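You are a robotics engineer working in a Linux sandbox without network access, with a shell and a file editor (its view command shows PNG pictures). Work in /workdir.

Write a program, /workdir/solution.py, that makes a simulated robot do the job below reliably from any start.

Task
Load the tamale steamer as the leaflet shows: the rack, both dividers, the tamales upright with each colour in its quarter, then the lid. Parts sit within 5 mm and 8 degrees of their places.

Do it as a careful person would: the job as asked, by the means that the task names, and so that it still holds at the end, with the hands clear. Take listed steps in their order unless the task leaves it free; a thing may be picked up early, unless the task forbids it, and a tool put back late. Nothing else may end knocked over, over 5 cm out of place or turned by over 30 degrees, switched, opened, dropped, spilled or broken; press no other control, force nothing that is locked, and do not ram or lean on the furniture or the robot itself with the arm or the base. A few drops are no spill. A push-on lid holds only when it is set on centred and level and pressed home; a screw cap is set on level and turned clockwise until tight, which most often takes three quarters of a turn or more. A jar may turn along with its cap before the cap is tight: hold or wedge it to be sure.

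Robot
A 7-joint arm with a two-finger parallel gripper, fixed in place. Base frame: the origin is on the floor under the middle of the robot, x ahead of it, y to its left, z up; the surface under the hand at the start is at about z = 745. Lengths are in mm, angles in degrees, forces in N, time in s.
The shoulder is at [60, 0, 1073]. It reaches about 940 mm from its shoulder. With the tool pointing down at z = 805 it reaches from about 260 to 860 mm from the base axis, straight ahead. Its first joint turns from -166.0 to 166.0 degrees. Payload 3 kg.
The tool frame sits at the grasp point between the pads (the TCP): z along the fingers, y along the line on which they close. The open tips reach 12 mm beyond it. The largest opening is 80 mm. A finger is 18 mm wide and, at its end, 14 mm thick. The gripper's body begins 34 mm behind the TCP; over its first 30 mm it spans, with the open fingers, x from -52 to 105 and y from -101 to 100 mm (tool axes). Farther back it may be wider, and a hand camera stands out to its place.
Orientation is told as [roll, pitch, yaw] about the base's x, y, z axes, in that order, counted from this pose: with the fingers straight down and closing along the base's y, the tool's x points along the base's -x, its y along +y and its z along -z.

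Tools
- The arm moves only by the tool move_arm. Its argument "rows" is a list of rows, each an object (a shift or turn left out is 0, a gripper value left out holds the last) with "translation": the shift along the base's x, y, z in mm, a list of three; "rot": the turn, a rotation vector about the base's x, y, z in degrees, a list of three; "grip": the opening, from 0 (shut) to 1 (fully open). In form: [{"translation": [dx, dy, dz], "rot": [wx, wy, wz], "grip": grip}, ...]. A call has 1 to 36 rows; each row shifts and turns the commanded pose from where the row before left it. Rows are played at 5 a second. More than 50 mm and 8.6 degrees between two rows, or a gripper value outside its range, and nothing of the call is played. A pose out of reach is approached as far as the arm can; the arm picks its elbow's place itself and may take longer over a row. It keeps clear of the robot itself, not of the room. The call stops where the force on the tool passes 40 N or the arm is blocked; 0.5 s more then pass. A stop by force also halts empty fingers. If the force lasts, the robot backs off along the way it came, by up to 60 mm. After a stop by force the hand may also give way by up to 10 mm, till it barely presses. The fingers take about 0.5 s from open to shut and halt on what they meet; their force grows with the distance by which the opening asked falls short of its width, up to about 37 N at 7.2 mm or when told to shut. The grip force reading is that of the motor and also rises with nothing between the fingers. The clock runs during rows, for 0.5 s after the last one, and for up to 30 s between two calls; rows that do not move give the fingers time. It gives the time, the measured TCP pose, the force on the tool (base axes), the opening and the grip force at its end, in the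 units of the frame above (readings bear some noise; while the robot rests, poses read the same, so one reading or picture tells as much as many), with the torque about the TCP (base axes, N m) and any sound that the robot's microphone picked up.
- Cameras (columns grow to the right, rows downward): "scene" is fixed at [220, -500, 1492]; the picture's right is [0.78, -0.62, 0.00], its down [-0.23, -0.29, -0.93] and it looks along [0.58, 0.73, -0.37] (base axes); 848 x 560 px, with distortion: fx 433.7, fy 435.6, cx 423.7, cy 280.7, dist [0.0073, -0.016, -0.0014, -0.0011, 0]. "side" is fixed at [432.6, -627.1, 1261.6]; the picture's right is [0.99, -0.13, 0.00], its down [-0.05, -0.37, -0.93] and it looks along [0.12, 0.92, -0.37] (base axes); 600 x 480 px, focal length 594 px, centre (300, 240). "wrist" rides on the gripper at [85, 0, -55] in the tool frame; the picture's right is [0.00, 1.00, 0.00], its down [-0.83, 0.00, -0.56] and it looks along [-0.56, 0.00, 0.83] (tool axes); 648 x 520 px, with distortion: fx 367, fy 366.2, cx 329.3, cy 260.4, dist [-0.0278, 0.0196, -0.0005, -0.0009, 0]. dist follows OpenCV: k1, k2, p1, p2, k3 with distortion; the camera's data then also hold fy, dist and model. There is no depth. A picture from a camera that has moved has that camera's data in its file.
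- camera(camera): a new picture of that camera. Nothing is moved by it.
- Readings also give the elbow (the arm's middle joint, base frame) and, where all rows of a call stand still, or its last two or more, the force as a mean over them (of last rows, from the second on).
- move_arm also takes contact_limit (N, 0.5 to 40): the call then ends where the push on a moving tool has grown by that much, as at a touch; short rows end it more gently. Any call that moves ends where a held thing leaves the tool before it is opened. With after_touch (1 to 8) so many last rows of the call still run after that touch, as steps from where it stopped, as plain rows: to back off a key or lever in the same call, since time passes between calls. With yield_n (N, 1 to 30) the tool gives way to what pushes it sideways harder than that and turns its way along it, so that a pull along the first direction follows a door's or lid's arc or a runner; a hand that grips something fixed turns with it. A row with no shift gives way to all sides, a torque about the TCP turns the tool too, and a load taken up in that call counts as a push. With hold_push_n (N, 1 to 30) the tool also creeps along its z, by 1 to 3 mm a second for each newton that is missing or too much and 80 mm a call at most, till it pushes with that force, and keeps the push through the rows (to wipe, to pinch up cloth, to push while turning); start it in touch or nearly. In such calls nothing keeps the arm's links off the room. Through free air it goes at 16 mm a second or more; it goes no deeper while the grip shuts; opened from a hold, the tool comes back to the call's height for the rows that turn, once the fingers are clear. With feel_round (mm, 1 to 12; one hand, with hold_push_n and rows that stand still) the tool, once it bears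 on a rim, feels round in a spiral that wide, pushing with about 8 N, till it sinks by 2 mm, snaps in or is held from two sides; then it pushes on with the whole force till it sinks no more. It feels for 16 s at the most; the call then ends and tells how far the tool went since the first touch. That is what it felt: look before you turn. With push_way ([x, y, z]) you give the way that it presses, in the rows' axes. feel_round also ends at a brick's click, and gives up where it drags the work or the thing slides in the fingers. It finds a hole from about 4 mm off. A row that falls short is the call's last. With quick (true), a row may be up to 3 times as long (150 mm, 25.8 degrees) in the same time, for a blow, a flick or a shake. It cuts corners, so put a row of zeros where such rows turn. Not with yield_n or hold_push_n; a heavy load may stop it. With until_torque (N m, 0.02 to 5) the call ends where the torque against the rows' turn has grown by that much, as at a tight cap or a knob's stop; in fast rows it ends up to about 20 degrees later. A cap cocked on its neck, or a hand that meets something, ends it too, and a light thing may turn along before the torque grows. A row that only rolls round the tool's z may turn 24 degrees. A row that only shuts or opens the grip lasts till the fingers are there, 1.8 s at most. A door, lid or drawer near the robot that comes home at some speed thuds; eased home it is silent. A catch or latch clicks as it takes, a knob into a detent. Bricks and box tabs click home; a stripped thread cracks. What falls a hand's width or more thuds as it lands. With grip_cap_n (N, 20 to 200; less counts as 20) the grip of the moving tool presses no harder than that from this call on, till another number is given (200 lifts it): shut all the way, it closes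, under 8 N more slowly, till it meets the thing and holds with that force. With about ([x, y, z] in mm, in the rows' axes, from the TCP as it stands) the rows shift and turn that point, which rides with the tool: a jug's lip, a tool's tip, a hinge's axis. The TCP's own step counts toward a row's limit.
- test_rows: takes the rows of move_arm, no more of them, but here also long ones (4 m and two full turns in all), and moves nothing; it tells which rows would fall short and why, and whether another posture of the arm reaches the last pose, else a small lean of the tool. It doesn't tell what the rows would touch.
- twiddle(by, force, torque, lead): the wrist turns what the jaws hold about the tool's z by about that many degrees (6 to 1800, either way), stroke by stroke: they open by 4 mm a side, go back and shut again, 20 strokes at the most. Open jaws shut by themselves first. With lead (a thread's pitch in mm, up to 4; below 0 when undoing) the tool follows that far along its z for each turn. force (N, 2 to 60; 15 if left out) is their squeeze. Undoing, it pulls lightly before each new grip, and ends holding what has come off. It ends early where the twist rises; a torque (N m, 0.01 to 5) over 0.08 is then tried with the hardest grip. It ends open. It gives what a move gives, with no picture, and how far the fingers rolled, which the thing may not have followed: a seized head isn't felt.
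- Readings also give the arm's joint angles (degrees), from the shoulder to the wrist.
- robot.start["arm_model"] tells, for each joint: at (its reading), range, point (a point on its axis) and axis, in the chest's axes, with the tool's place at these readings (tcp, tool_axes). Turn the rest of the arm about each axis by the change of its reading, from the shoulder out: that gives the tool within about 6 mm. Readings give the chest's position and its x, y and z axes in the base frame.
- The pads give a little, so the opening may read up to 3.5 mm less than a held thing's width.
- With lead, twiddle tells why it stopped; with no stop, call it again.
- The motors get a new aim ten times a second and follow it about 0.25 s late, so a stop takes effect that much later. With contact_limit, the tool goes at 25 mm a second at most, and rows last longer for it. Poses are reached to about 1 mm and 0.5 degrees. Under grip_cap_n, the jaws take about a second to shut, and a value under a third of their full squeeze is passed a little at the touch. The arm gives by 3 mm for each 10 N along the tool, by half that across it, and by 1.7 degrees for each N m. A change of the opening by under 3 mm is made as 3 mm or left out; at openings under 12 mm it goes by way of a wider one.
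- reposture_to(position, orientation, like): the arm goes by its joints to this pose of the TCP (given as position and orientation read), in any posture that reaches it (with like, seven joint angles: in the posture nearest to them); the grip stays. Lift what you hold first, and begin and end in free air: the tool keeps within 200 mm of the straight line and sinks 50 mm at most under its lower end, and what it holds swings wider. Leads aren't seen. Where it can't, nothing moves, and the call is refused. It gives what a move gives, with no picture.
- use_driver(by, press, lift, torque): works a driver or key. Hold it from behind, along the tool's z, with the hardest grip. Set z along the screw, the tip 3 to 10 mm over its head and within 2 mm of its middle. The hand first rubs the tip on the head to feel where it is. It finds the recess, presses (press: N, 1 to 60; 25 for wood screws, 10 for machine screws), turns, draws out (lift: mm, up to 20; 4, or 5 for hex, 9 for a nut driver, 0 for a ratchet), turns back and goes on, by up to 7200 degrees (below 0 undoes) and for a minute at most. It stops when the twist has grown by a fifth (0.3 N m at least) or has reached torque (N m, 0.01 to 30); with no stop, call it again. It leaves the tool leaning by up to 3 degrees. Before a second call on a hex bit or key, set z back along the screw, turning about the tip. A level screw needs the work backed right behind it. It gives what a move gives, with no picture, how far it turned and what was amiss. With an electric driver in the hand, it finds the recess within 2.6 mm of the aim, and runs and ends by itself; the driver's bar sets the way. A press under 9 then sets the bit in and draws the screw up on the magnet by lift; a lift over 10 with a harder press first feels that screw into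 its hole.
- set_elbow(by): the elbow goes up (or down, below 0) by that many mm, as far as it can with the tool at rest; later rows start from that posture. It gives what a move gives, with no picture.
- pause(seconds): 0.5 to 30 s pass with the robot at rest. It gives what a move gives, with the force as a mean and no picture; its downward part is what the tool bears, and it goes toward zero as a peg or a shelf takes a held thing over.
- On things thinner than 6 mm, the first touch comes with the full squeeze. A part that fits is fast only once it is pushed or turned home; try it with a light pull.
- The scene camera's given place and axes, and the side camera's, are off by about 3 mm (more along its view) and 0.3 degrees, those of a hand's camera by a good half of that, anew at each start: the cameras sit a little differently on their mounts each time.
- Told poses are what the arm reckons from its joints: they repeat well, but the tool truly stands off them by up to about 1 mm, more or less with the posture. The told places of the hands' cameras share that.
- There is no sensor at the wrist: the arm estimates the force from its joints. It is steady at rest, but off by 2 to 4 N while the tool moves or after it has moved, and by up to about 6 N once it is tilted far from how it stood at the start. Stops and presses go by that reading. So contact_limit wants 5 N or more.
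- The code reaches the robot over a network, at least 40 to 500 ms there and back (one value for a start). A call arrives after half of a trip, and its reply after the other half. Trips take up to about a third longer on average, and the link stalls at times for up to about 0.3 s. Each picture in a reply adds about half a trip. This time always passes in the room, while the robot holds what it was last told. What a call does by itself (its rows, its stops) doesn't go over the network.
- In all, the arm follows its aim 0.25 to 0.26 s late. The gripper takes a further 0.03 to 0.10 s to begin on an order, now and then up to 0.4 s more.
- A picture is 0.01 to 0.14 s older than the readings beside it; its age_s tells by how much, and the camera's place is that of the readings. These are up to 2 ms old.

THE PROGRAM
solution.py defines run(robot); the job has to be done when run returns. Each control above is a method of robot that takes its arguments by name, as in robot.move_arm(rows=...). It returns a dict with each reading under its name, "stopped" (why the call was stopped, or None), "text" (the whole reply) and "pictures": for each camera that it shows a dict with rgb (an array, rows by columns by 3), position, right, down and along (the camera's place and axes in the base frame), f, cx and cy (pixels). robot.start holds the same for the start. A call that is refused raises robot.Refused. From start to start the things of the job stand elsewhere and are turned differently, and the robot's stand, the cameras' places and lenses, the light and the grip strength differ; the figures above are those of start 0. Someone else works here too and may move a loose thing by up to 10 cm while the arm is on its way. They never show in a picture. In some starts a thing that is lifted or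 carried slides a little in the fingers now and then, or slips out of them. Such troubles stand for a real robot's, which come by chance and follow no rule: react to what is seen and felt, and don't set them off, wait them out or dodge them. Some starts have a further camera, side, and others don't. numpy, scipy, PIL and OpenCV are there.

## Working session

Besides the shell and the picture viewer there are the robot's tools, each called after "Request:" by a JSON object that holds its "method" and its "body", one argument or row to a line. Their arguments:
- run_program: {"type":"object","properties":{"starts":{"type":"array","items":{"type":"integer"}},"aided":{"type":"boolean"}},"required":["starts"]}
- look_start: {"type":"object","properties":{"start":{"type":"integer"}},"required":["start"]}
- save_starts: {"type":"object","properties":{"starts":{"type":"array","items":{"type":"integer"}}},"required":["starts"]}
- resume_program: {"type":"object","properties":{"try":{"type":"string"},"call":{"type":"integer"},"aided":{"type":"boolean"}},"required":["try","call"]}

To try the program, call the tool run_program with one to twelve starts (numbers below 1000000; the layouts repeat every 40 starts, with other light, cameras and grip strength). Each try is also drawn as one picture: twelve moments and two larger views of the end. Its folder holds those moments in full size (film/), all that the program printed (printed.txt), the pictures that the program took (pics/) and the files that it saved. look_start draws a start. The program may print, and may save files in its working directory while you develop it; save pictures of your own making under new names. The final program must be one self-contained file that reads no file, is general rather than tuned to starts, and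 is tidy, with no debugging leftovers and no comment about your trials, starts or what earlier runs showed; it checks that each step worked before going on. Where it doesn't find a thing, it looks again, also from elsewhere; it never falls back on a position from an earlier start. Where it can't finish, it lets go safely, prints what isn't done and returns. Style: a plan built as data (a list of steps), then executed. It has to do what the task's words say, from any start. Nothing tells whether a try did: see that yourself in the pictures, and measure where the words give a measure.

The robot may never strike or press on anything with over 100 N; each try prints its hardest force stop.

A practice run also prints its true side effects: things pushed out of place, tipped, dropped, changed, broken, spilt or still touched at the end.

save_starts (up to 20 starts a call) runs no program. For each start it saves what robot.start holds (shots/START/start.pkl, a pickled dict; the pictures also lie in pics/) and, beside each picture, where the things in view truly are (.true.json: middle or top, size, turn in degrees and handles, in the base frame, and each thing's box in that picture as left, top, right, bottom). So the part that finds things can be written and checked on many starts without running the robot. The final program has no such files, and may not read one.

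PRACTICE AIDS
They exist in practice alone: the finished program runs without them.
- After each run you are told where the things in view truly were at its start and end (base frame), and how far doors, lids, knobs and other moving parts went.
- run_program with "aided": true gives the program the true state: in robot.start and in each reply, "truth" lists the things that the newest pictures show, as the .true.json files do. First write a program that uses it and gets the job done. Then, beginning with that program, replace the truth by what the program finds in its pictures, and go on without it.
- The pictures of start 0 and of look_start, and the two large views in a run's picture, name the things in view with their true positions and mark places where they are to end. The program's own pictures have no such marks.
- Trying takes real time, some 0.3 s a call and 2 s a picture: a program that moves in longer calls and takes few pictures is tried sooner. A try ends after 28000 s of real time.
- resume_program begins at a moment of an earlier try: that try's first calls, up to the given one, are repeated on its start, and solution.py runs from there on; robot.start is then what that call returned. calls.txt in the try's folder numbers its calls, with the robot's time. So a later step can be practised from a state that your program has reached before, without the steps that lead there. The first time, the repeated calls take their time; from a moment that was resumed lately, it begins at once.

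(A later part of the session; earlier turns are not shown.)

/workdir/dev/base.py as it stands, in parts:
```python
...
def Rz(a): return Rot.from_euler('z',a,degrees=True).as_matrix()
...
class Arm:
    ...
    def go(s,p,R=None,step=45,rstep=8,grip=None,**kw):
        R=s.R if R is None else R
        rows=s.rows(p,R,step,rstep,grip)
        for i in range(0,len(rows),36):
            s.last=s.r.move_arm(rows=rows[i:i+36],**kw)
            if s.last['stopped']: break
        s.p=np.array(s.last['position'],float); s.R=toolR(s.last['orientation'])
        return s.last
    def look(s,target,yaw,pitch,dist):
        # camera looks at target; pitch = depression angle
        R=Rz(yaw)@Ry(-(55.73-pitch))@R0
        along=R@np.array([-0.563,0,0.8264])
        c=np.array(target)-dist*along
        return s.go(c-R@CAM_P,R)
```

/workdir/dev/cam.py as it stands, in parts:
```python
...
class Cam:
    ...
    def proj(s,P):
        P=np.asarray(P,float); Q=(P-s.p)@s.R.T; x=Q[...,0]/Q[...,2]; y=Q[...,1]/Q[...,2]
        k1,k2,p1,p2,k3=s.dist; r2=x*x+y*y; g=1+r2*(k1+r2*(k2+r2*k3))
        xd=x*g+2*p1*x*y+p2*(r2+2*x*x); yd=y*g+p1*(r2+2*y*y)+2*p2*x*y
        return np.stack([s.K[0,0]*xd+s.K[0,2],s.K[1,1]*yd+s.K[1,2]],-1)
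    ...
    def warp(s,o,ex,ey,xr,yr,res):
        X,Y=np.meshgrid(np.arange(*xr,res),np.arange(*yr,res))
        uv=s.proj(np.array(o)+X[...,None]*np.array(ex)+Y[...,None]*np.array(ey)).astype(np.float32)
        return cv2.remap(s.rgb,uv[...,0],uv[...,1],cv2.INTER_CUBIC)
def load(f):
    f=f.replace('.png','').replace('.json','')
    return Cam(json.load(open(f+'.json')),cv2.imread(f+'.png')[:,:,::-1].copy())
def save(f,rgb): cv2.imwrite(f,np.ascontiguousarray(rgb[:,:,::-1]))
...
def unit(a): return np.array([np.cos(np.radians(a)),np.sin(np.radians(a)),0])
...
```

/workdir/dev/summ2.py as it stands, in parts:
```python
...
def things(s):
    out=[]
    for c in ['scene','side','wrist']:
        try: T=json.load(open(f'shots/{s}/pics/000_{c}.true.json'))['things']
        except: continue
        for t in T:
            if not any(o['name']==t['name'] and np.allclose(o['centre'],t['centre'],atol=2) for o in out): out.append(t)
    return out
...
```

View /workdir/dev/m1.png

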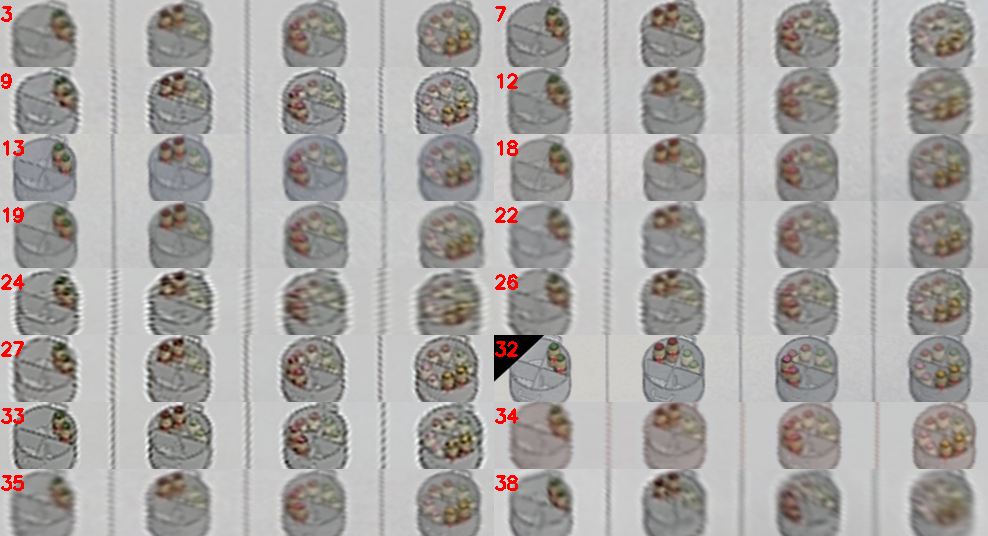

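```bash
cd /workdir; python3 - <<'E'
import sys,glob; sys.path.insert(0,'dev')
from cam import *
from scipy.ndimage import map_coordinates as mc
from scipy.signal import argrelmin
o,ex,ey=np.load('dev/leafplane.npy'); c=load(sorted(glob.glob('runs/006_start21/pics/*wrist.png'))[4])
W=c.warp(o,ex,ey,(95,205),(-185,-75),0.125).astype(np.float32); G=cv2.GaussianBlur(W.mean(2),(0,0),.7)
def mins(p,t):
    return [(round(float(t[i]),1),int(p[i])) for i in argrelmin(p,order=6)[0] if p[i]<p[max(0,i-25):i+25].max()-12]
t=np.arange(250,660,.2); print('horizontal',mins(mc(G,[t*0+350,t],order=3),t))
t=np.arange(180,670,.2); print('vertical',mins(mc(G,[t,t*0+457],order=3),t))
for a in (0,180,200,235,110,140,60,-30):
    t=np.arange(170,200,.2); print(a,mins(mc(G,[352.5+t*np.sin(np.radians(a))*.84,457+t*np.cos(np.radians(a))],order=3),t))
Z=np.clip(W[150:680,240:680]*1.5,0,255).astype(np.uint8)
def draw(s,el,cx,cy,col):
    P=lambda x,y,z:(int(16*2*(cx-240+s*(x*np.cos(.349)+y*np.sin(.349))+.25)),int(16*2*(cy-150-s*((-x*np.sin(.349)+y*np.cos(.349))*np.sin(el)+z*np.cos(el))+.25)))
    for r,z in((91,-1.5),(88,-1.5),(90,-135)):
        for a in np.radians(np.arange(0,360,6)): cv2.circle(Z2,P(r*np.cos(a),r*np.sin(a),z),16,col,-1,cv2.LINE_AA,4)
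    for p in [(-83,0,-16.5),(-83,0,-40),(0,83,-16.5),(0,0,-16.5),(30,126.5,-25),(0,126.5,-25),(0,-126.5,-25)]+[(x,y,-6.5) for x,y in [(54,23.5),(23.5,54),(-23.5,54),(-54,23.5),(-54,-23.5),(-23.5,-54)]]: cv2.circle(Z2,P(*p),32,(0,0,255),-1,cv2.LINE_AA,4)
Z2=cv2.resize(Z,None,fx=2,fy=2,interpolation=cv2.INTER_CUBIC); draw(2.06,np.radians(57.5),457,352.5,(255,0,0)); save('dev/m1.png',Z2)
E
```

```text
horizontal [(268.8, 65), (279.2, 57), (298.2, 76), (323.8, 67), (348.4, 61), (408.0, 46), (466.4, 60), (504.6, 47), (554.2, 58), (601.6, 53), (633.4, 51), (643.6, 88)]
vertical [(195.8, 64), (201.2, 67), (240.4, 56), (280.8, 52), (340.4, 53), (345.0, 62), (402.2, 54), (442.2, 19), (481.6, 71), (497.0, 48), (512.4, 82), (542.0, 74), (551.8, 83), (625.2, 54), (647.8, 73)]
0 [(176.4, 51), (186.6, 88)]
180 [(178.0, 56), (188.2, 65)]
200 [(179.2, 69), (186.8, 76)]
235 [(179.4, 71), (186.4, 69)]
110 [(182.6, 65), (190.4, 61)]
140 [(178.4, 56), (190.8, 56)]
60 []
-30 [(179.0, 65), (186.2, 62)]
```

View /workdir/dev/m1.png

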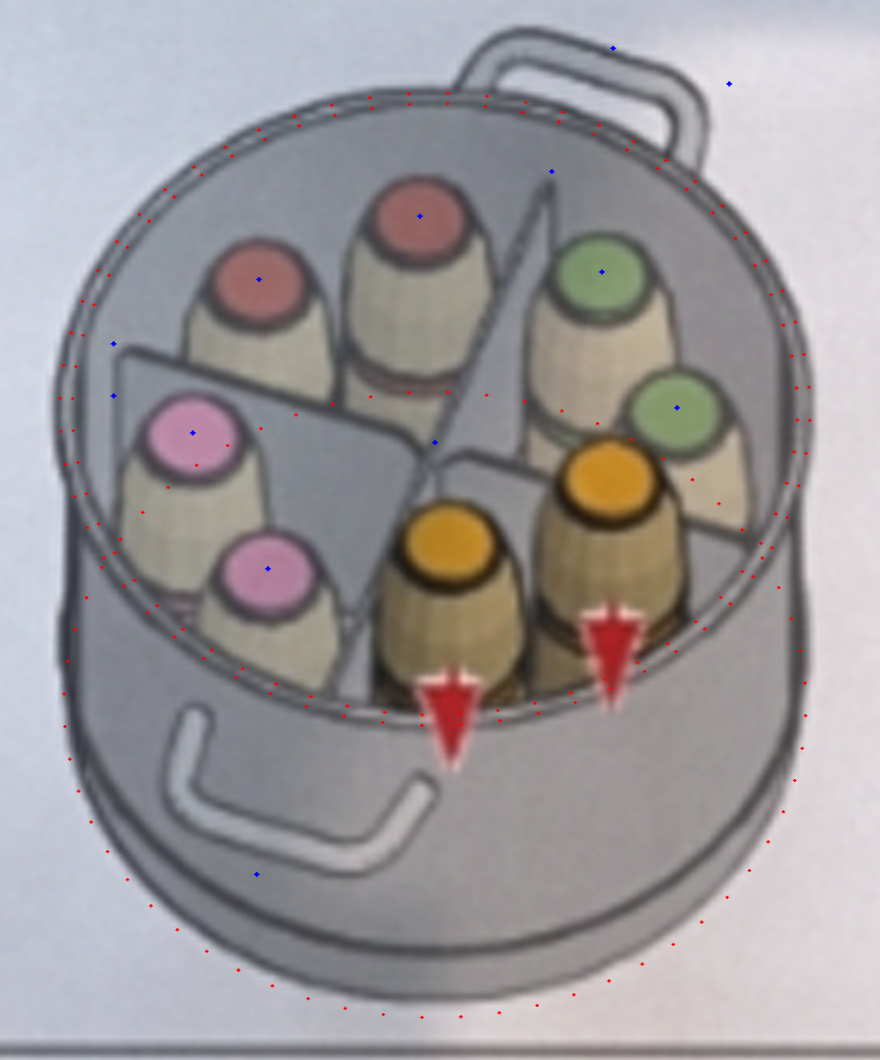

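```bash
cd /workdir
python3 - <<'E'
import sys,pickle,json; sys.path.insert(0,'dev')
from cam import *
from summ2 import things
rows={k:[] for k in ['green','red','pink','yellow','bgreen','bred','bpink','byellow','body','wood','board']}
for s in range(40):
    d=pickle.load(open(f'shots/{s}/start.pkl','rb')); c=Cam(d['pictures']['wrist']); T=json.load(open(f'shots/{s}/pics/000_wrist.true.json'))['things']
    im=cv2.GaussianBlur(c.rgb.astype(np.float32),(0,0),.8)
    def at(P):
        uv=c.proj(P).reshape(-1,2); ok=(uv[:,0]>2)&(uv[:,0]<645)&(uv[:,1]>2)&(uv[:,1]<330); uv=uv[ok].round().astype(int)
        return im[uv[:,1],uv[:,0]]
    ld=[t for t in things(s) if 'lower' in t['name']][0]; U=unit(ld['yaw']); V=unit(ld['yaw']+90); O=np.array(ld['centre'])+335*U-75*V; O[2]=754
    g=np.array([O+U*u+V*v for u in range(-400,401,20) for v in range(-140,141,20)]); b=at(g); b=b[b[:,2]>1.25*b[:,0]]
    if len(b)<20: continue
    board=np.median(b,0); rows['board'].append((board,board))
    w=at(np.array([O+U*u+V*v for u in range(-300,401,20) for v in (-180,-200,-220)]))
    for q in w[::6]: rows['wood'].append((q,board))
    for t in T:
        if 'frozen' not in t['name'] or t['tilt']: continue
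        p=np.array(t['centre']); col=t['name'].split()[1]; dd=c.p-p; dd[2]=0; L=np.linalg.norm(dd); dd/=L
        q=at(p+[0,0,50])
        if len(q): rows[col].append((q[0],board))
        if L>120:
            q=at(p+dd*19+[0,0,0]); 
            if len(q): rows['b'+col].append((q[0],board))
            q=at(p+dd*18+[0,0,22])
            if len(q): rows['body'].append((q[0],board))
img=np.full((700,1400,3),255,np.uint8)
cols=dict(green=(0,160,0),red=(220,0,0),pink=(255,80,220),yellow=(230,190,0),body=(0,0,0),wood=(140,90,40),board=(0,80,255))
ref=np.median([r[0] for r in rows['board']],0); print(ref)
for k,v in rows.items():
    for mode in (0,1):
        a=np.array([np.log(x[0]+4)-mode*(np.log(x[1]+4)-np.log(ref+4)) for x in v]); X=a[:,0]-a[:,1]; Y=a[:,2]-a[:,1]
        if mode==0: print(k,len(v),'R/G',np.percentile(X,[5,50,95]).round(2),'B/G',np.percentile(Y,[5,50,95]).round(2),'G',np.percentile(np.exp(a[:,1]),[5,50,95]).round())
        for x,y in zip(X,Y):
            p=(int(mode*700+250+x*250),int(180-y*180)); 
            if k in cols: cv2.circle(img,p,2,cols[k],-1)
            else: cv2.drawMarker(img,p,cols[k[1:]],cv2.MARKER_TILTED_CROSS,6)
save('dev/m1.png',img)
E
```

```text
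[102.9088  129.20328 165.48764]
green 28 R/G [-0.42 -0.37 -0.32] B/G [-0.66 -0.58 -0.5 ] G [105. 118. 191.]
red 25 R/G [0.73 0.8  0.88] B/G [-0.11 -0.03  0.03] G [53. 65. 85.]
pink 28 R/G [0.5  0.63 0.66] B/G [0.3  0.36 0.42] G [ 85.  98. 147.]
yellow 26 R/G [0.16 0.25 0.3 ] B/G [-1.08 -0.95 -0.81] G [129. 152. 216.]
bgreen 45 R/G [-0.38 -0.09  0.04] B/G [-0.86 -0.58  0.1 ] G [ 45.  77. 118.]
bred 27 R/G [0.14 0.62 0.94] B/G [-0.51 -0.32 -0.13] G [39. 56. 96.]
bpink 44 R/G [-0.01  0.52  0.72] B/G [-0.09  0.12  0.3 ] G [ 48.  72. 131.]
byellow 36 R/G [0.08 0.28 0.39] B/G [-1.24 -0.87  0.05] G [ 66.  94. 129.]
body 134 R/G [0.08 0.17 0.26] B/G [-0.49 -0.38 -0.26] G [ 76. 106. 146.]
wood 460 R/G [0.08 0.2  0.27] B/G [-0.38 -0.28 -0.12] G [ 98. 139. 184.]
board 40 R/G [-0.29 -0.23 -0.2 ] B/G [0.18 0.23 0.29] G [114. 133. 186.]
```

View /workdir/dev/m1.png

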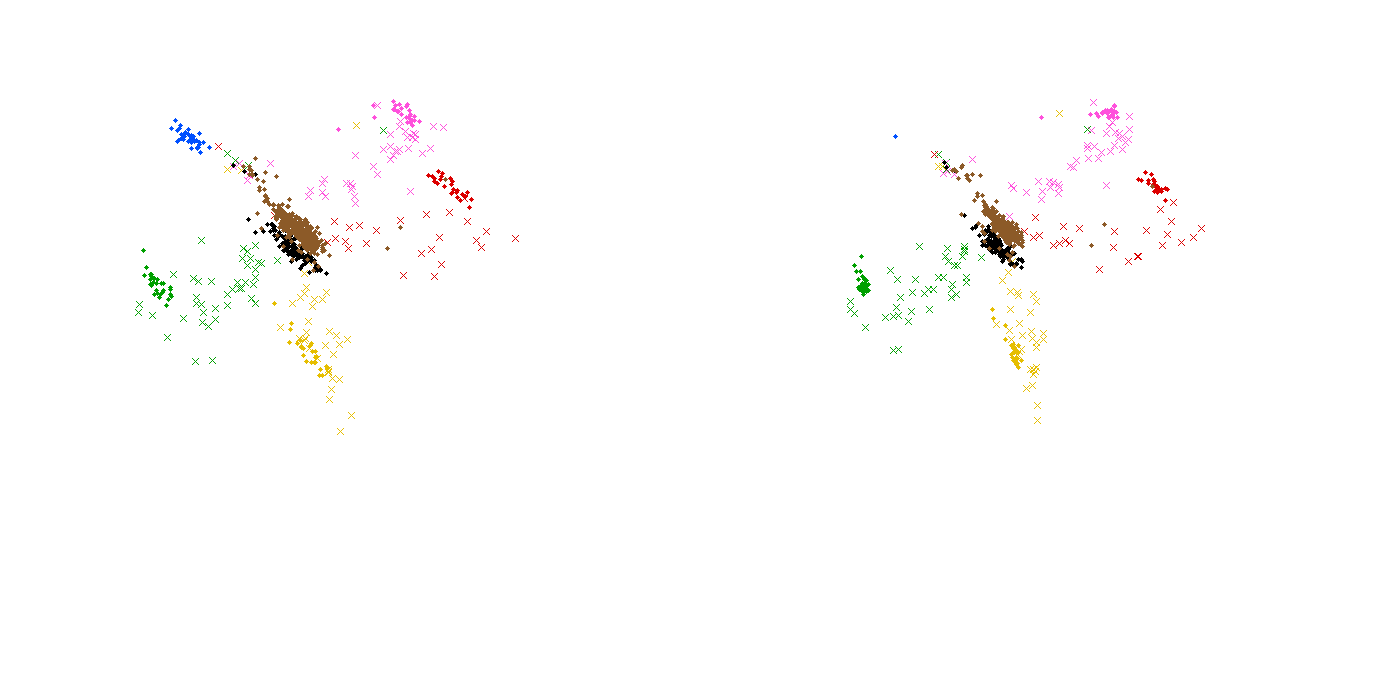

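```bash
cd /workdir
cat > dev/rec.py <<'E'
import pickle, json
class Rec:
    """wraps robot, logs truth per picture"""
    def __init__(s,robot): s.r=robot; s.start=robot.start; s.Refused=robot.Refused; s.log=[]
    def __getattr__(s,k):
        f=getattr(s.r,k)
        def g(**kw):
            r=f(**kw)
            if k=='camera':
                p=r['pictures'][kw['camera']]; s.log.append(dict(cam=kw['camera'],position=[float(x) for x in p['position']],truth=r.get('truth'),tag=getattr(s,'tag','')if 'tag' in s.__dict__ else ''))
                json.dump(s.log,open('log.json','w'))
            return r
        return g
E
cat > solution.py <<'E'
import sys; sys.path.insert(0,'/workdir/dev')
from base import *
from rec import Rec
def run(robot):
    robot=Rec(robot)
    T=robot.start['truth']
    g=lambda n:[t for t in T if n in t['name']]
    ld=g('lower')[0]; B=Rz(ld['yaw']); o=np.array(ld['centre'])+B@[335,-75,0]; o[2]=0
    W=lambda u,v,z:o+B@[u,v,z]
    a=Arm(robot); y=ld['yaw']+90
    az=lambda p:np.degrees(np.arctan2(p[1],p[0]-60))
    def shot(tag):
        robot.tag=tag; robot.camera(camera='wrist')
        if a.last['stopped']: print(tag,a.last['stopped'][:100])
    a.go([a.p[0],a.p[1],1100])
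    if robot.start['position']==[294.6, 476.0, 1109.4] or abs(o[0]-605)+abs(o[1]-406)<5:
        for r in (790,800,805,810,830):
            p=np.array([60,0,834])+Rz(60)@[r,0,0]; q=robot.test_rows(rows=[{'translation':(p-a.p).tolist()}]); print(r,{k:v for k,v in q.items() if k not in('pictures','truth')})
    for u in (-280,0,280):
        a.look(W(u,20,760),y,87,440); shot('survey')
    for t in g('frozen'):
        if t['tilt']>45:
            c=np.array(t['centre']); a.look(c,az(c),80,330); shot('over')
            a.look(c,az(c)+60,60,300); shot('lying')
            a.go(a.p+[0,0,80])
    c=np.array(g('lid')[0]['centre']); a.look(c,az(c),80,330); shot('lid')
    a.look(W(0,0,760),y,87,440)
    c=np.array(g('pot')[0]['centre']); c[2]=889; a.look(c,az(c),85,220); shot('pot')
    c=np.array(g('rack')[0]['centre']); c[2]=780
    a.look(c,az(c),88,330); shot('rack')
    for dy in (-50,40,130):
        a.look(c,az(c)+dy,56,250); 
        if dy!=40: shot('rack')
    a.look(c,az(c)+40,56,330)
    a.look(W(-335,100,810),y,62,280); shot('div')
E
```

```text
(no output)
```

Request:
{"method": "run_program", "body": {
  "starts": [10,3,20,22],
  "aided": true
}}

```text
start 10: the program ran to its end; ended at 29 s after 27 calls; force stops 0; side effects: none; picture: runs/010_start10/film.png
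truly, at the start (base frame, mm): small tamale pot middle [605.0, 406.0, 821.0], turned -45.0 degrees; steamer rack middle [281.0, 545.0, 786.0], turned -118.0 degrees; lower divider middle [421.0, 696.0, 799.0], turned -45.0 degrees; upper divider middle [456.0, 732.0, 799.0], turned -45.0 degrees; frozen green tamale middle [504.0, 574.0, 804.0], turned -3.0 degrees; frozen green tamale middle [624.0, 241.0, 804.0], turned 41.0 degrees; frozen red tamale middle [398.0, 346.0, 795.0], turned 129.0 degrees; frozen red tamale middle [439.0, 606.0, 804.0], turned -13.0 degrees; frozen pink tamale middle [747.0, 315.0, 804.0], turned -45.0 degrees; frozen pink tamale middle [449.0, 507.0, 804.0], turned 55.0 degrees; frozen yellow tamale middle [660.0, 191.0, 804.0], turned -65.0 degrees; frozen yellow tamale middle [910.0, 305.0, 804.0], turned 173.0 degrees; glass steamer lid middle [817.0, 137.0, 777.0], turned -129.0 degrees
truly, at the end (base frame, mm): small tamale pot middle [605.0, 406.0, 821.0], turned -45.0 degrees; steamer rack middle [281.0, 545.0, 786.0], turned -118.0 degrees; lower divider middle [421.0, 696.0, 799.0], turned -45.0 degrees; upper divider middle [456.0, 732.0, 799.0], turned -45.0 degrees; frozen green tamale middle [504.0, 574.0, 804.0], turned -3.0 degrees; frozen green tamale middle [624.0, 241.0, 804.0], turned 41.0 degrees; frozen red tamale middle [398.0, 346.0, 795.0], turned 129.0 degrees; frozen red tamale middle [439.0, 606.0, 804.0], turned -13.0 degrees; frozen pink tamale middle [747.0, 315.0, 804.0], turned -45.0 degrees; frozen pink tamale middle [449.0, 507.0, 804.0], turned 55.0 degrees; frozen yellow tamale middle [660.0, 191.0, 804.0], turned -65.0 degrees; frozen yellow tamale middle [910.0, 305.0, 804.0], turned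 173.0 degrees; glass steamer lid middle [817.0, 137.0, 777.0], turned -129.0 degrees; blue board middle [605.0, 406.0, 760.0], turned -45.0 degrees; steamer leaflet middle [797.0, 645.0, 878.0], turned -37.0 degrees
790 {'stopped': None, 'text': 'every row is in reach', 'every row is in reach': ''}
800 {'stopped': None, 'text': 'every row is in reach', 'every row is in reach': ''}
805 {'stopped': None, 'text': 'every row is in reach', 'every row is in reach': ''}
810 {'stopped': None, 'text': 'would fall short: row 1 (row 1: the arm is stretched; short by 5.0 mm and 0.0 degrees; no clear posture reaches the last pose from here; it does with the tool turned by [30.0, 0.0, 0.0] degrees about the base axes)', 'would fall short': 'row 1 (row 1: the arm is stretched; short by 5.0 mm and 0.0 degrees; no clear posture reaches the last pose from here; it does with the tool turned by [30.0, 0.0, 0.0] degrees about the base axes)'}
830 {'stopped': None, 'text': 'would fall short: row 1 (row 1: the arm is stretched; short by 30.0 mm and 0.0 degrees; no clear posture reaches the last pose from here; it does with the tool turned by [30.0, 0.0, 0.0] degrees about the base axes)', 'would fall short': 'row 1 (row 1: the arm is stretched; short by 30.0 mm and 0.0 degrees; no clear posture reaches the last pose from here; it does with the tool turned by [30.0, 0.0, 0.0] degrees about the base axes)'}

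start 3: the program ran to its end; ended at 50 s after 27 calls; force stops 0; side effects: none; picture: runs/010_start3/film.png
truly, at the start (base frame, mm): small tamale pot middle [499.0, 300.0, 821.0], turned -45.0 degrees; steamer rack middle [158.0, 490.0, 786.0], turned 175.0 degrees; lower divider middle [315.0, 590.0, 799.0], turned -45.0 degrees; upper divider middle [350.0, 626.0, 799.0], turned -45.0 degrees; frozen green tamale middle [431.0, 463.0, 804.0], turned 67.0 degrees; frozen green tamale middle [839.0, 279.0, 764.0], turned 134.0 degrees; frozen red tamale middle [260.0, 295.0, 795.0], turned 159.0 degrees; frozen red tamale middle [461.0, 532.0, 804.0], turned 50.0 degrees; frozen pink tamale middle [561.0, 181.0, 804.0], turned 18.0 degrees; frozen pink tamale middle [356.0, 392.0, 804.0], turned -45.0 degrees; frozen yellow tamale middle [506.0, 112.0, 804.0], turned -77.0 degrees; frozen yellow tamale middle [692.0, 260.0, 804.0], turned -45.0 degrees; glass steamer lid middle [748.0, 71.0, 777.0], turned -134.0 degrees
truly, at the end (base frame, mm): small tamale pot middle [499.0, 300.0, 821.0], turned -45.0 degrees; steamer rack middle [158.0, 490.0, 786.0], turned 175.0 degrees; lower divider middle [315.0, 590.0, 799.0], turned -45.0 degrees; upper divider middle [350.0, 626.0, 799.0], turned -45.0 degrees; frozen green tamale middle [431.0, 463.0, 804.0], turned 67.0 degrees; frozen green tamale middle [839.0, 279.0, 764.0], turned 134.0 degrees; frozen red tamale middle [260.0, 295.0, 795.0], turned 159.0 degrees; frozen red tamale middle [461.0, 532.0, 804.0], turned 50.0 degrees; frozen pink tamale middle [561.0, 181.0, 804.0], turned 18.0 degrees; frozen pink tamale middle [356.0, 392.0, 804.0], turned -45.0 degrees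; frozen yellow tamale middle [506.0, 112.0, 804.0], turned -77.0 degrees; frozen yellow tamale middle [692.0, 260.0, 804.0], turned -45.0 degrees; glass steamer lid middle [748.0, 71.0, 777.0], turned -134.0 degrees; blue board middle [499.0, 300.0, 760.0], turned -45.0 degrees; steamer leaflet middle [681.0, 603.0, 878.0], turned -30.0 degrees

start 20: the program ran to its end; ended at 48 s after 32 calls; force stops 0; side effects: none; picture: runs/010_start20/film.png
truly, at the start (base frame, mm): small tamale pot middle [463.0, 281.0, 821.0], turned -61.0 degrees; steamer rack middle [131.0, 476.0, 786.0], turned -23.0 degrees; lower divider middle [313.0, 605.0, 799.0], turned -46.0 degrees; upper divider middle [349.0, 639.0, 799.0], turned -46.0 degrees; frozen green tamale middle [403.0, 455.0, 804.0], turned -46.0 degrees; frozen green tamale middle [580.0, 167.0, 804.0], turned -46.0 degrees; frozen red tamale middle [201.0, 302.0, 764.0], turned -45.0 degrees; frozen red tamale middle [328.0, 503.0, 804.0], turned 22.0 degrees; frozen pink tamale middle [706.0, 286.0, 804.0], turned 100.0 degrees; frozen pink tamale middle [351.0, 405.0, 804.0], turned -46.0 degrees; frozen yellow tamale middle [551.0, 111.0, 804.0], turned 11.0 degrees; frozen yellow tamale middle [826.0, 277.0, 763.0], turned -45.0 degrees; glass steamer lid middle [690.0, 30.0, 777.0], turned -127.0 degrees
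truly, at the end (base frame, mm): small tamale pot middle [463.0, 281.0, 821.0], turned -61.0 degrees; steamer rack middle [131.0, 476.0, 786.0], turned -23.0 degrees; lower divider middle [313.0, 605.0, 799.0], turned -46.0 degrees; upper divider middle [349.0, 639.0, 799.0], turned -46.0 degrees; frozen green tamale middle [403.0, 455.0, 804.0], turned -46.0 degrees; frozen green tamale middle [580.0, 167.0, 804.0], turned -46.0 degrees; frozen red tamale middle [201.0, 302.0, 764.0], turned -45.0 degrees; frozen red tamale middle [328.0, 503.0, 804.0], turned 22.0 degrees; frozen pink tamale middle [706.0, 286.0, 804.0], turned 100.0 degrees; frozen pink tamale middle [351.0, 405.0, 804.0], turned -46.0 degrees; frozen yellow tamale middle [551.0, 111.0, 804.0], turned 11.0 degrees; frozen yellow tamale middle [826.0, 277.0, 763.0], turned -45.0 degrees; glass steamer lid middle [690.0, 30.0, 777.0], turned -127.0 degrees; blue board middle [491.0, 311.0, 760.0], turned -46.0 degrees; steamer leaflet middle [711.0, 592.0, 878.0], turned -51.0 degrees

start 22: the program ran to its end; ended at 48 s after 32 calls; force stops 0; side effects: none; picture: runs/010_start22/film.png
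truly, at the start (base frame, mm): small tamale pot middle [569.0, 371.0, 821.0], turned -45.0 degrees; steamer rack middle [262.0, 627.0, 786.0], turned -39.0 degrees; lower divider middle [386.0, 661.0, 799.0], turned -45.0 degrees; upper divider middle [421.0, 696.0, 799.0], turned -45.0 degrees; frozen green tamale middle [480.0, 537.0, 804.0], turned -53.0 degrees; frozen green tamale middle [645.0, 175.0, 804.0], turned 106.0 degrees; frozen red tamale middle [240.0, 390.0, 764.0], turned -47.0 degrees; frozen red tamale middle [561.0, 546.0, 804.0], turned -123.0 degrees; frozen pink tamale middle [697.0, 298.0, 804.0], turned 172.0 degrees; frozen pink tamale middle [427.0, 462.0, 804.0], turned -45.0 degrees; frozen yellow tamale middle [561.0, 66.0, 764.0], turned -45.0 degrees; frozen yellow tamale middle [785.0, 324.0, 804.0], turned -77.0 degrees; glass steamer lid middle [799.0, 141.0, 777.0], turned -45.0 degrees
truly, at the end (base frame, mm): small tamale pot middle [569.0, 371.0, 821.0], turned -45.0 degrees; steamer rack middle [262.0, 627.0, 786.0], turned -39.0 degrees; lower divider middle [386.0, 661.0, 799.0], turned -45.0 degrees; upper divider middle [421.0, 696.0, 799.0], turned -45.0 degrees; frozen green tamale middle [480.0, 537.0, 804.0], turned -53.0 degrees; frozen green tamale middle [645.0, 175.0, 804.0], turned 106.0 degrees; frozen red tamale middle [240.0, 390.0, 764.0], turned -47.0 degrees; frozen red tamale middle [561.0, 546.0, 804.0], turned -123.0 degrees; frozen pink tamale middle [697.0, 298.0, 804.0], turned 172.0 degrees; frozen pink tamale middle [427.0, 462.0, 804.0], turned -45.0 degrees; frozen yellow tamale middle [561.0, 66.0, 764.0], turned -45.0 degrees; frozen yellow tamale middle [785.0, 324.0, 804.0], turned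 -77.0 degrees; glass steamer lid middle [799.0, 141.0, 777.0], turned -45.0 degrees; steamer leaflet middle [726.0, 632.0, 878.0], turned -47.0 degrees; blue board middle [569.0, 371.0, 760.0], turned -45.0 degrees
```

```bash
cd /workdir && ls && ls dev runs && cat dev/cam.py dev/base.py dev/rec.py solution.py
```

```text
dev
pics
runs
shots
solution.py
start0
dev:
__pycache__
base.py
cal21.npy
cam.py
leafplane.npy
m1.png
m2.png
mont.py
page.png
rec.py
summ.py
summ2.py
tile.py

runs:
003_start3
004_start21
005_start21
006_start21
007_start21
008_start5
009_start21
010_start10
010_start20
010_start22
010_start3
import json, numpy as np, cv2
class Cam:
    def __init__(s,d,rgb=None):
        s.p=np.array(d['position'],float)
        M=np.array([d['right'],d['down'],d['along']],float); U,_,V=np.linalg.svd(M); s.R=U@V
        s.K=np.array([[d['f'],0,d['cx']],[0,d.get('fy',d['f']),d['cy']],[0,0,1.]])
        s.dist=np.array(d.get('dist',[0,0,0,0,0]),float); s.rgb=d.get('rgb',rgb)
    def proj(s,P):
        P=np.asarray(P,float); Q=(P-s.p)@s.R.T; x=Q[...,0]/Q[...,2]; y=Q[...,1]/Q[...,2]
        k1,k2,p1,p2,k3=s.dist; r2=x*x+y*y; g=1+r2*(k1+r2*(k2+r2*k3))
        xd=x*g+2*p1*x*y+p2*(r2+2*x*x); yd=y*g+p1*(r2+2*y*y)+2*p2*x*y
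        return np.stack([s.K[0,0]*xd+s.K[0,2],s.K[1,1]*yd+s.K[1,2]],-1)
    def ray(s,uv):
        uv=np.asarray(uv,float); n=cv2.undistortPoints(uv.reshape(-1,1,2),s.K,s.dist).reshape(-1,2)
        d=np.c_[n,np.ones(len(n))]@s.R; d/=np.linalg.norm(d,axis=1)[:,None]
        return d.reshape(uv.shape[:-1]+(3,))
    def onz(s,uv,z):
        d=s.ray(uv); return s.p+d*((z-s.p[2])/d[...,2:3])
    def warp(s,o,ex,ey,xr,yr,res):
        X,Y=np.meshgrid(np.arange(*xr,res),np.arange(*yr,res))
        uv=s.proj(np.array(o)+X[...,None]*np.array(ex)+Y[...,None]*np.array(ey)).astype(np.float32)
        return cv2.remap(s.rgb,uv[...,0],uv[...,1],cv2.INTER_CUBIC)
def load(f):
    f=f.replace('.png','').replace('.json','')
    return Cam(json.load(open(f+'.json')),cv2.imread(f+'.png')[:,:,::-1].copy())
def save(f,rgb): cv2.imwrite(f,np.ascontiguousarray(rgb[:,:,::-1]))
from scipy.spatial.transform import Rotation as Rot
def fix(c,x):
    c.p=c.p+c.R.T@x[:3]; c.R=Rot.from_rotvec(x[3:6]/200).as_matrix()@c.R; return c
def grid(W,xr,yr,res,step=10,gain=1.0):
    W=np.clip(W*float(gain),0,255).astype(np.uint8).copy()
    for x in range(int(np.ceil(xr[0]/step))*step,int(xr[1]),step):
        i=int(round((x-xr[0])/res)); W[:,i]=W[:,i]*0.6+np.array([100,100,0]); cv2.putText(W,str(x),(i+2,12),0,0.4,(255,255,0),1)
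    for y in range(int(np.ceil(yr[0]/step))*step,int(yr[1]),step):
        i=int(round((y-yr[0])/res)); W[i]=W[i]*0.6+np.array([100,100,0]); cv2.putText(W,str(y),(2,i-2),0,0.4,(255,255,0),1)
    return W
def unit(a): return np.array([np.cos(np.radians(a)),np.sin(np.radians(a)),0])
def stack(ims,axis=1):
    k=1-axis; m=max(i.shape[k] for i in ims)
    return np.concatenate([np.pad(i,[(0,m-i.shape[0]) if k==0 else (0,0),(0,m-i.shape[1]) if k==1 else (0,0),(0,0)]) for i in ims],axis)
import numpy as np, cv2, pickle
from scipy.spatial.transform import Rotation as Rot
R0=np.diag([-1.,1,-1])
CAM_P=np.array([85.,0,-55])
def Rz(a): return Rot.from_euler('z',a,degrees=True).as_matrix()
def Ry(a): return Rot.from_euler('y',a,degrees=True).as_matrix()
def Rx(a): return Rot.from_euler('x',a,degrees=True).as_matrix()
def toolR(o): return Rot.from_euler('xyz',o,degrees=True).as_matrix()@R0
class Arm:
    def __init__(s,robot):
        s.r=robot; s.last=robot.start
        s.p=np.array(robot.start['position'],float); s.R=toolR(robot.start['orientation'])
    def rows(s,p,R,step=45,rstep=8,grip=None):
        d=np.array(p,float)-s.p; w=Rot.from_matrix(R@s.R.T).as_rotvec(degrees=True)
        n=int(max(1,np.ceil(np.linalg.norm(d)/step),np.ceil(np.linalg.norm(w)/rstep)))
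        row={'translation':(d/n).tolist(),'rot':(w/n).tolist()}
        if grip is not None: row['grip']=grip
        return [dict(row) for _ in range(n)]
    def go(s,p,R=None,step=45,rstep=8,grip=None,**kw):
        R=s.R if R is None else R
        rows=s.rows(p,R,step,rstep,grip)
        for i in range(0,len(rows),36):
            s.last=s.r.move_arm(rows=rows[i:i+36],**kw)
            if s.last['stopped']: break
        s.p=np.array(s.last['position'],float); s.R=toolR(s.last['orientation'])
        return s.last
    def look(s,target,yaw,pitch,dist):
        # camera looks at target; pitch = depression angle
        R=Rz(yaw)@Ry(-(55.73-pitch))@R0
        along=R@np.array([-0.563,0,0.8264])
        c=np.array(target)-dist*along
        return s.go(c-R@CAM_P,R)
import pickle, json
class Rec:
    """wraps robot, logs truth per picture"""
    def __init__(s,robot): s.r=robot; s.start=robot.start; s.Refused=robot.Refused; s.log=[]
    def __getattr__(s,k):
        f=getattr(s.r,k)
        def g(**kw):
            r=f(**kw)
            if k=='camera':
                p=r['pictures'][kw['camera']]; s.log.append(dict(cam=kw['camera'],position=[float(x) for x in p['position']],truth=r.get('truth'),tag=getattr(s,'tag','')if 'tag' in s.__dict__ else ''))
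                json.dump(s.log,open('log.json','w'))
            return r
        return g
import sys; sys.path.insert(0,'/workdir/dev')
from base import *
from rec import Rec
def run(robot):
    robot=Rec(robot)
    T=robot.start['truth']
    g=lambda n:[t for t in T if n in t['name']]
    ld=g('lower')[0]; B=Rz(ld['yaw']); o=np.array(ld['centre'])+B@[335,-75,0]; o[2]=0
    W=lambda u,v,z:o+B@[u,v,z]
    a=Arm(robot); y=ld['yaw']+90
    az=lambda p:np.degrees(np.arctan2(p[1],p[0]-60))
    def shot(tag):
        robot.tag=tag; robot.camera(camera='wrist')
        if a.last['stopped']: print(tag,a.last['stopped'][:100])
    a.go([a.p[0],a.p[1],1100])
    if robot.start['position']==[294.6, 476.0, 1109.4] or abs(o[0]-605)+abs(o[1]-406)<5:
        for r in (790,800,805,810,830):
            p=np.array([60,0,834])+Rz(60)@[r,0,0]; q=robot.test_rows(rows=[{'translation':(p-a.p).tolist()}]); print(r,{k:v for k,v in q.items() if k not in('pictures','truth')})
    for u in (-280,0,280):
        a.look(W(u,20,760),y,87,440); shot('survey')
    for t in g('frozen'):
        if t['tilt']>45:
            c=np.array(t['centre']); a.look(c,az(c),80,330); shot('over')
            a.look(c,az(c)+60,60,300); shot('lying')
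            a.go(a.p+[0,0,80])
    c=np.array(g('lid')[0]['centre']); a.look(c,az(c),80,330); shot('lid')
    a.look(W(0,0,760),y,87,440)
    c=np.array(g('pot')[0]['centre']); c[2]=889; a.look(c,az(c),85,220); shot('pot')
    c=np.array(g('rack')[0]['centre']); c[2]=780
    a.look(c,az(c),88,330); shot('rack')
    for dy in (-50,40,130):
        a.look(c,az(c)+dy,56,250); 
        if dy!=40: shot('rack')
    a.look(c,az(c)+40,56,330)
    a.look(W(-335,100,810),y,62,280); shot('div')
```

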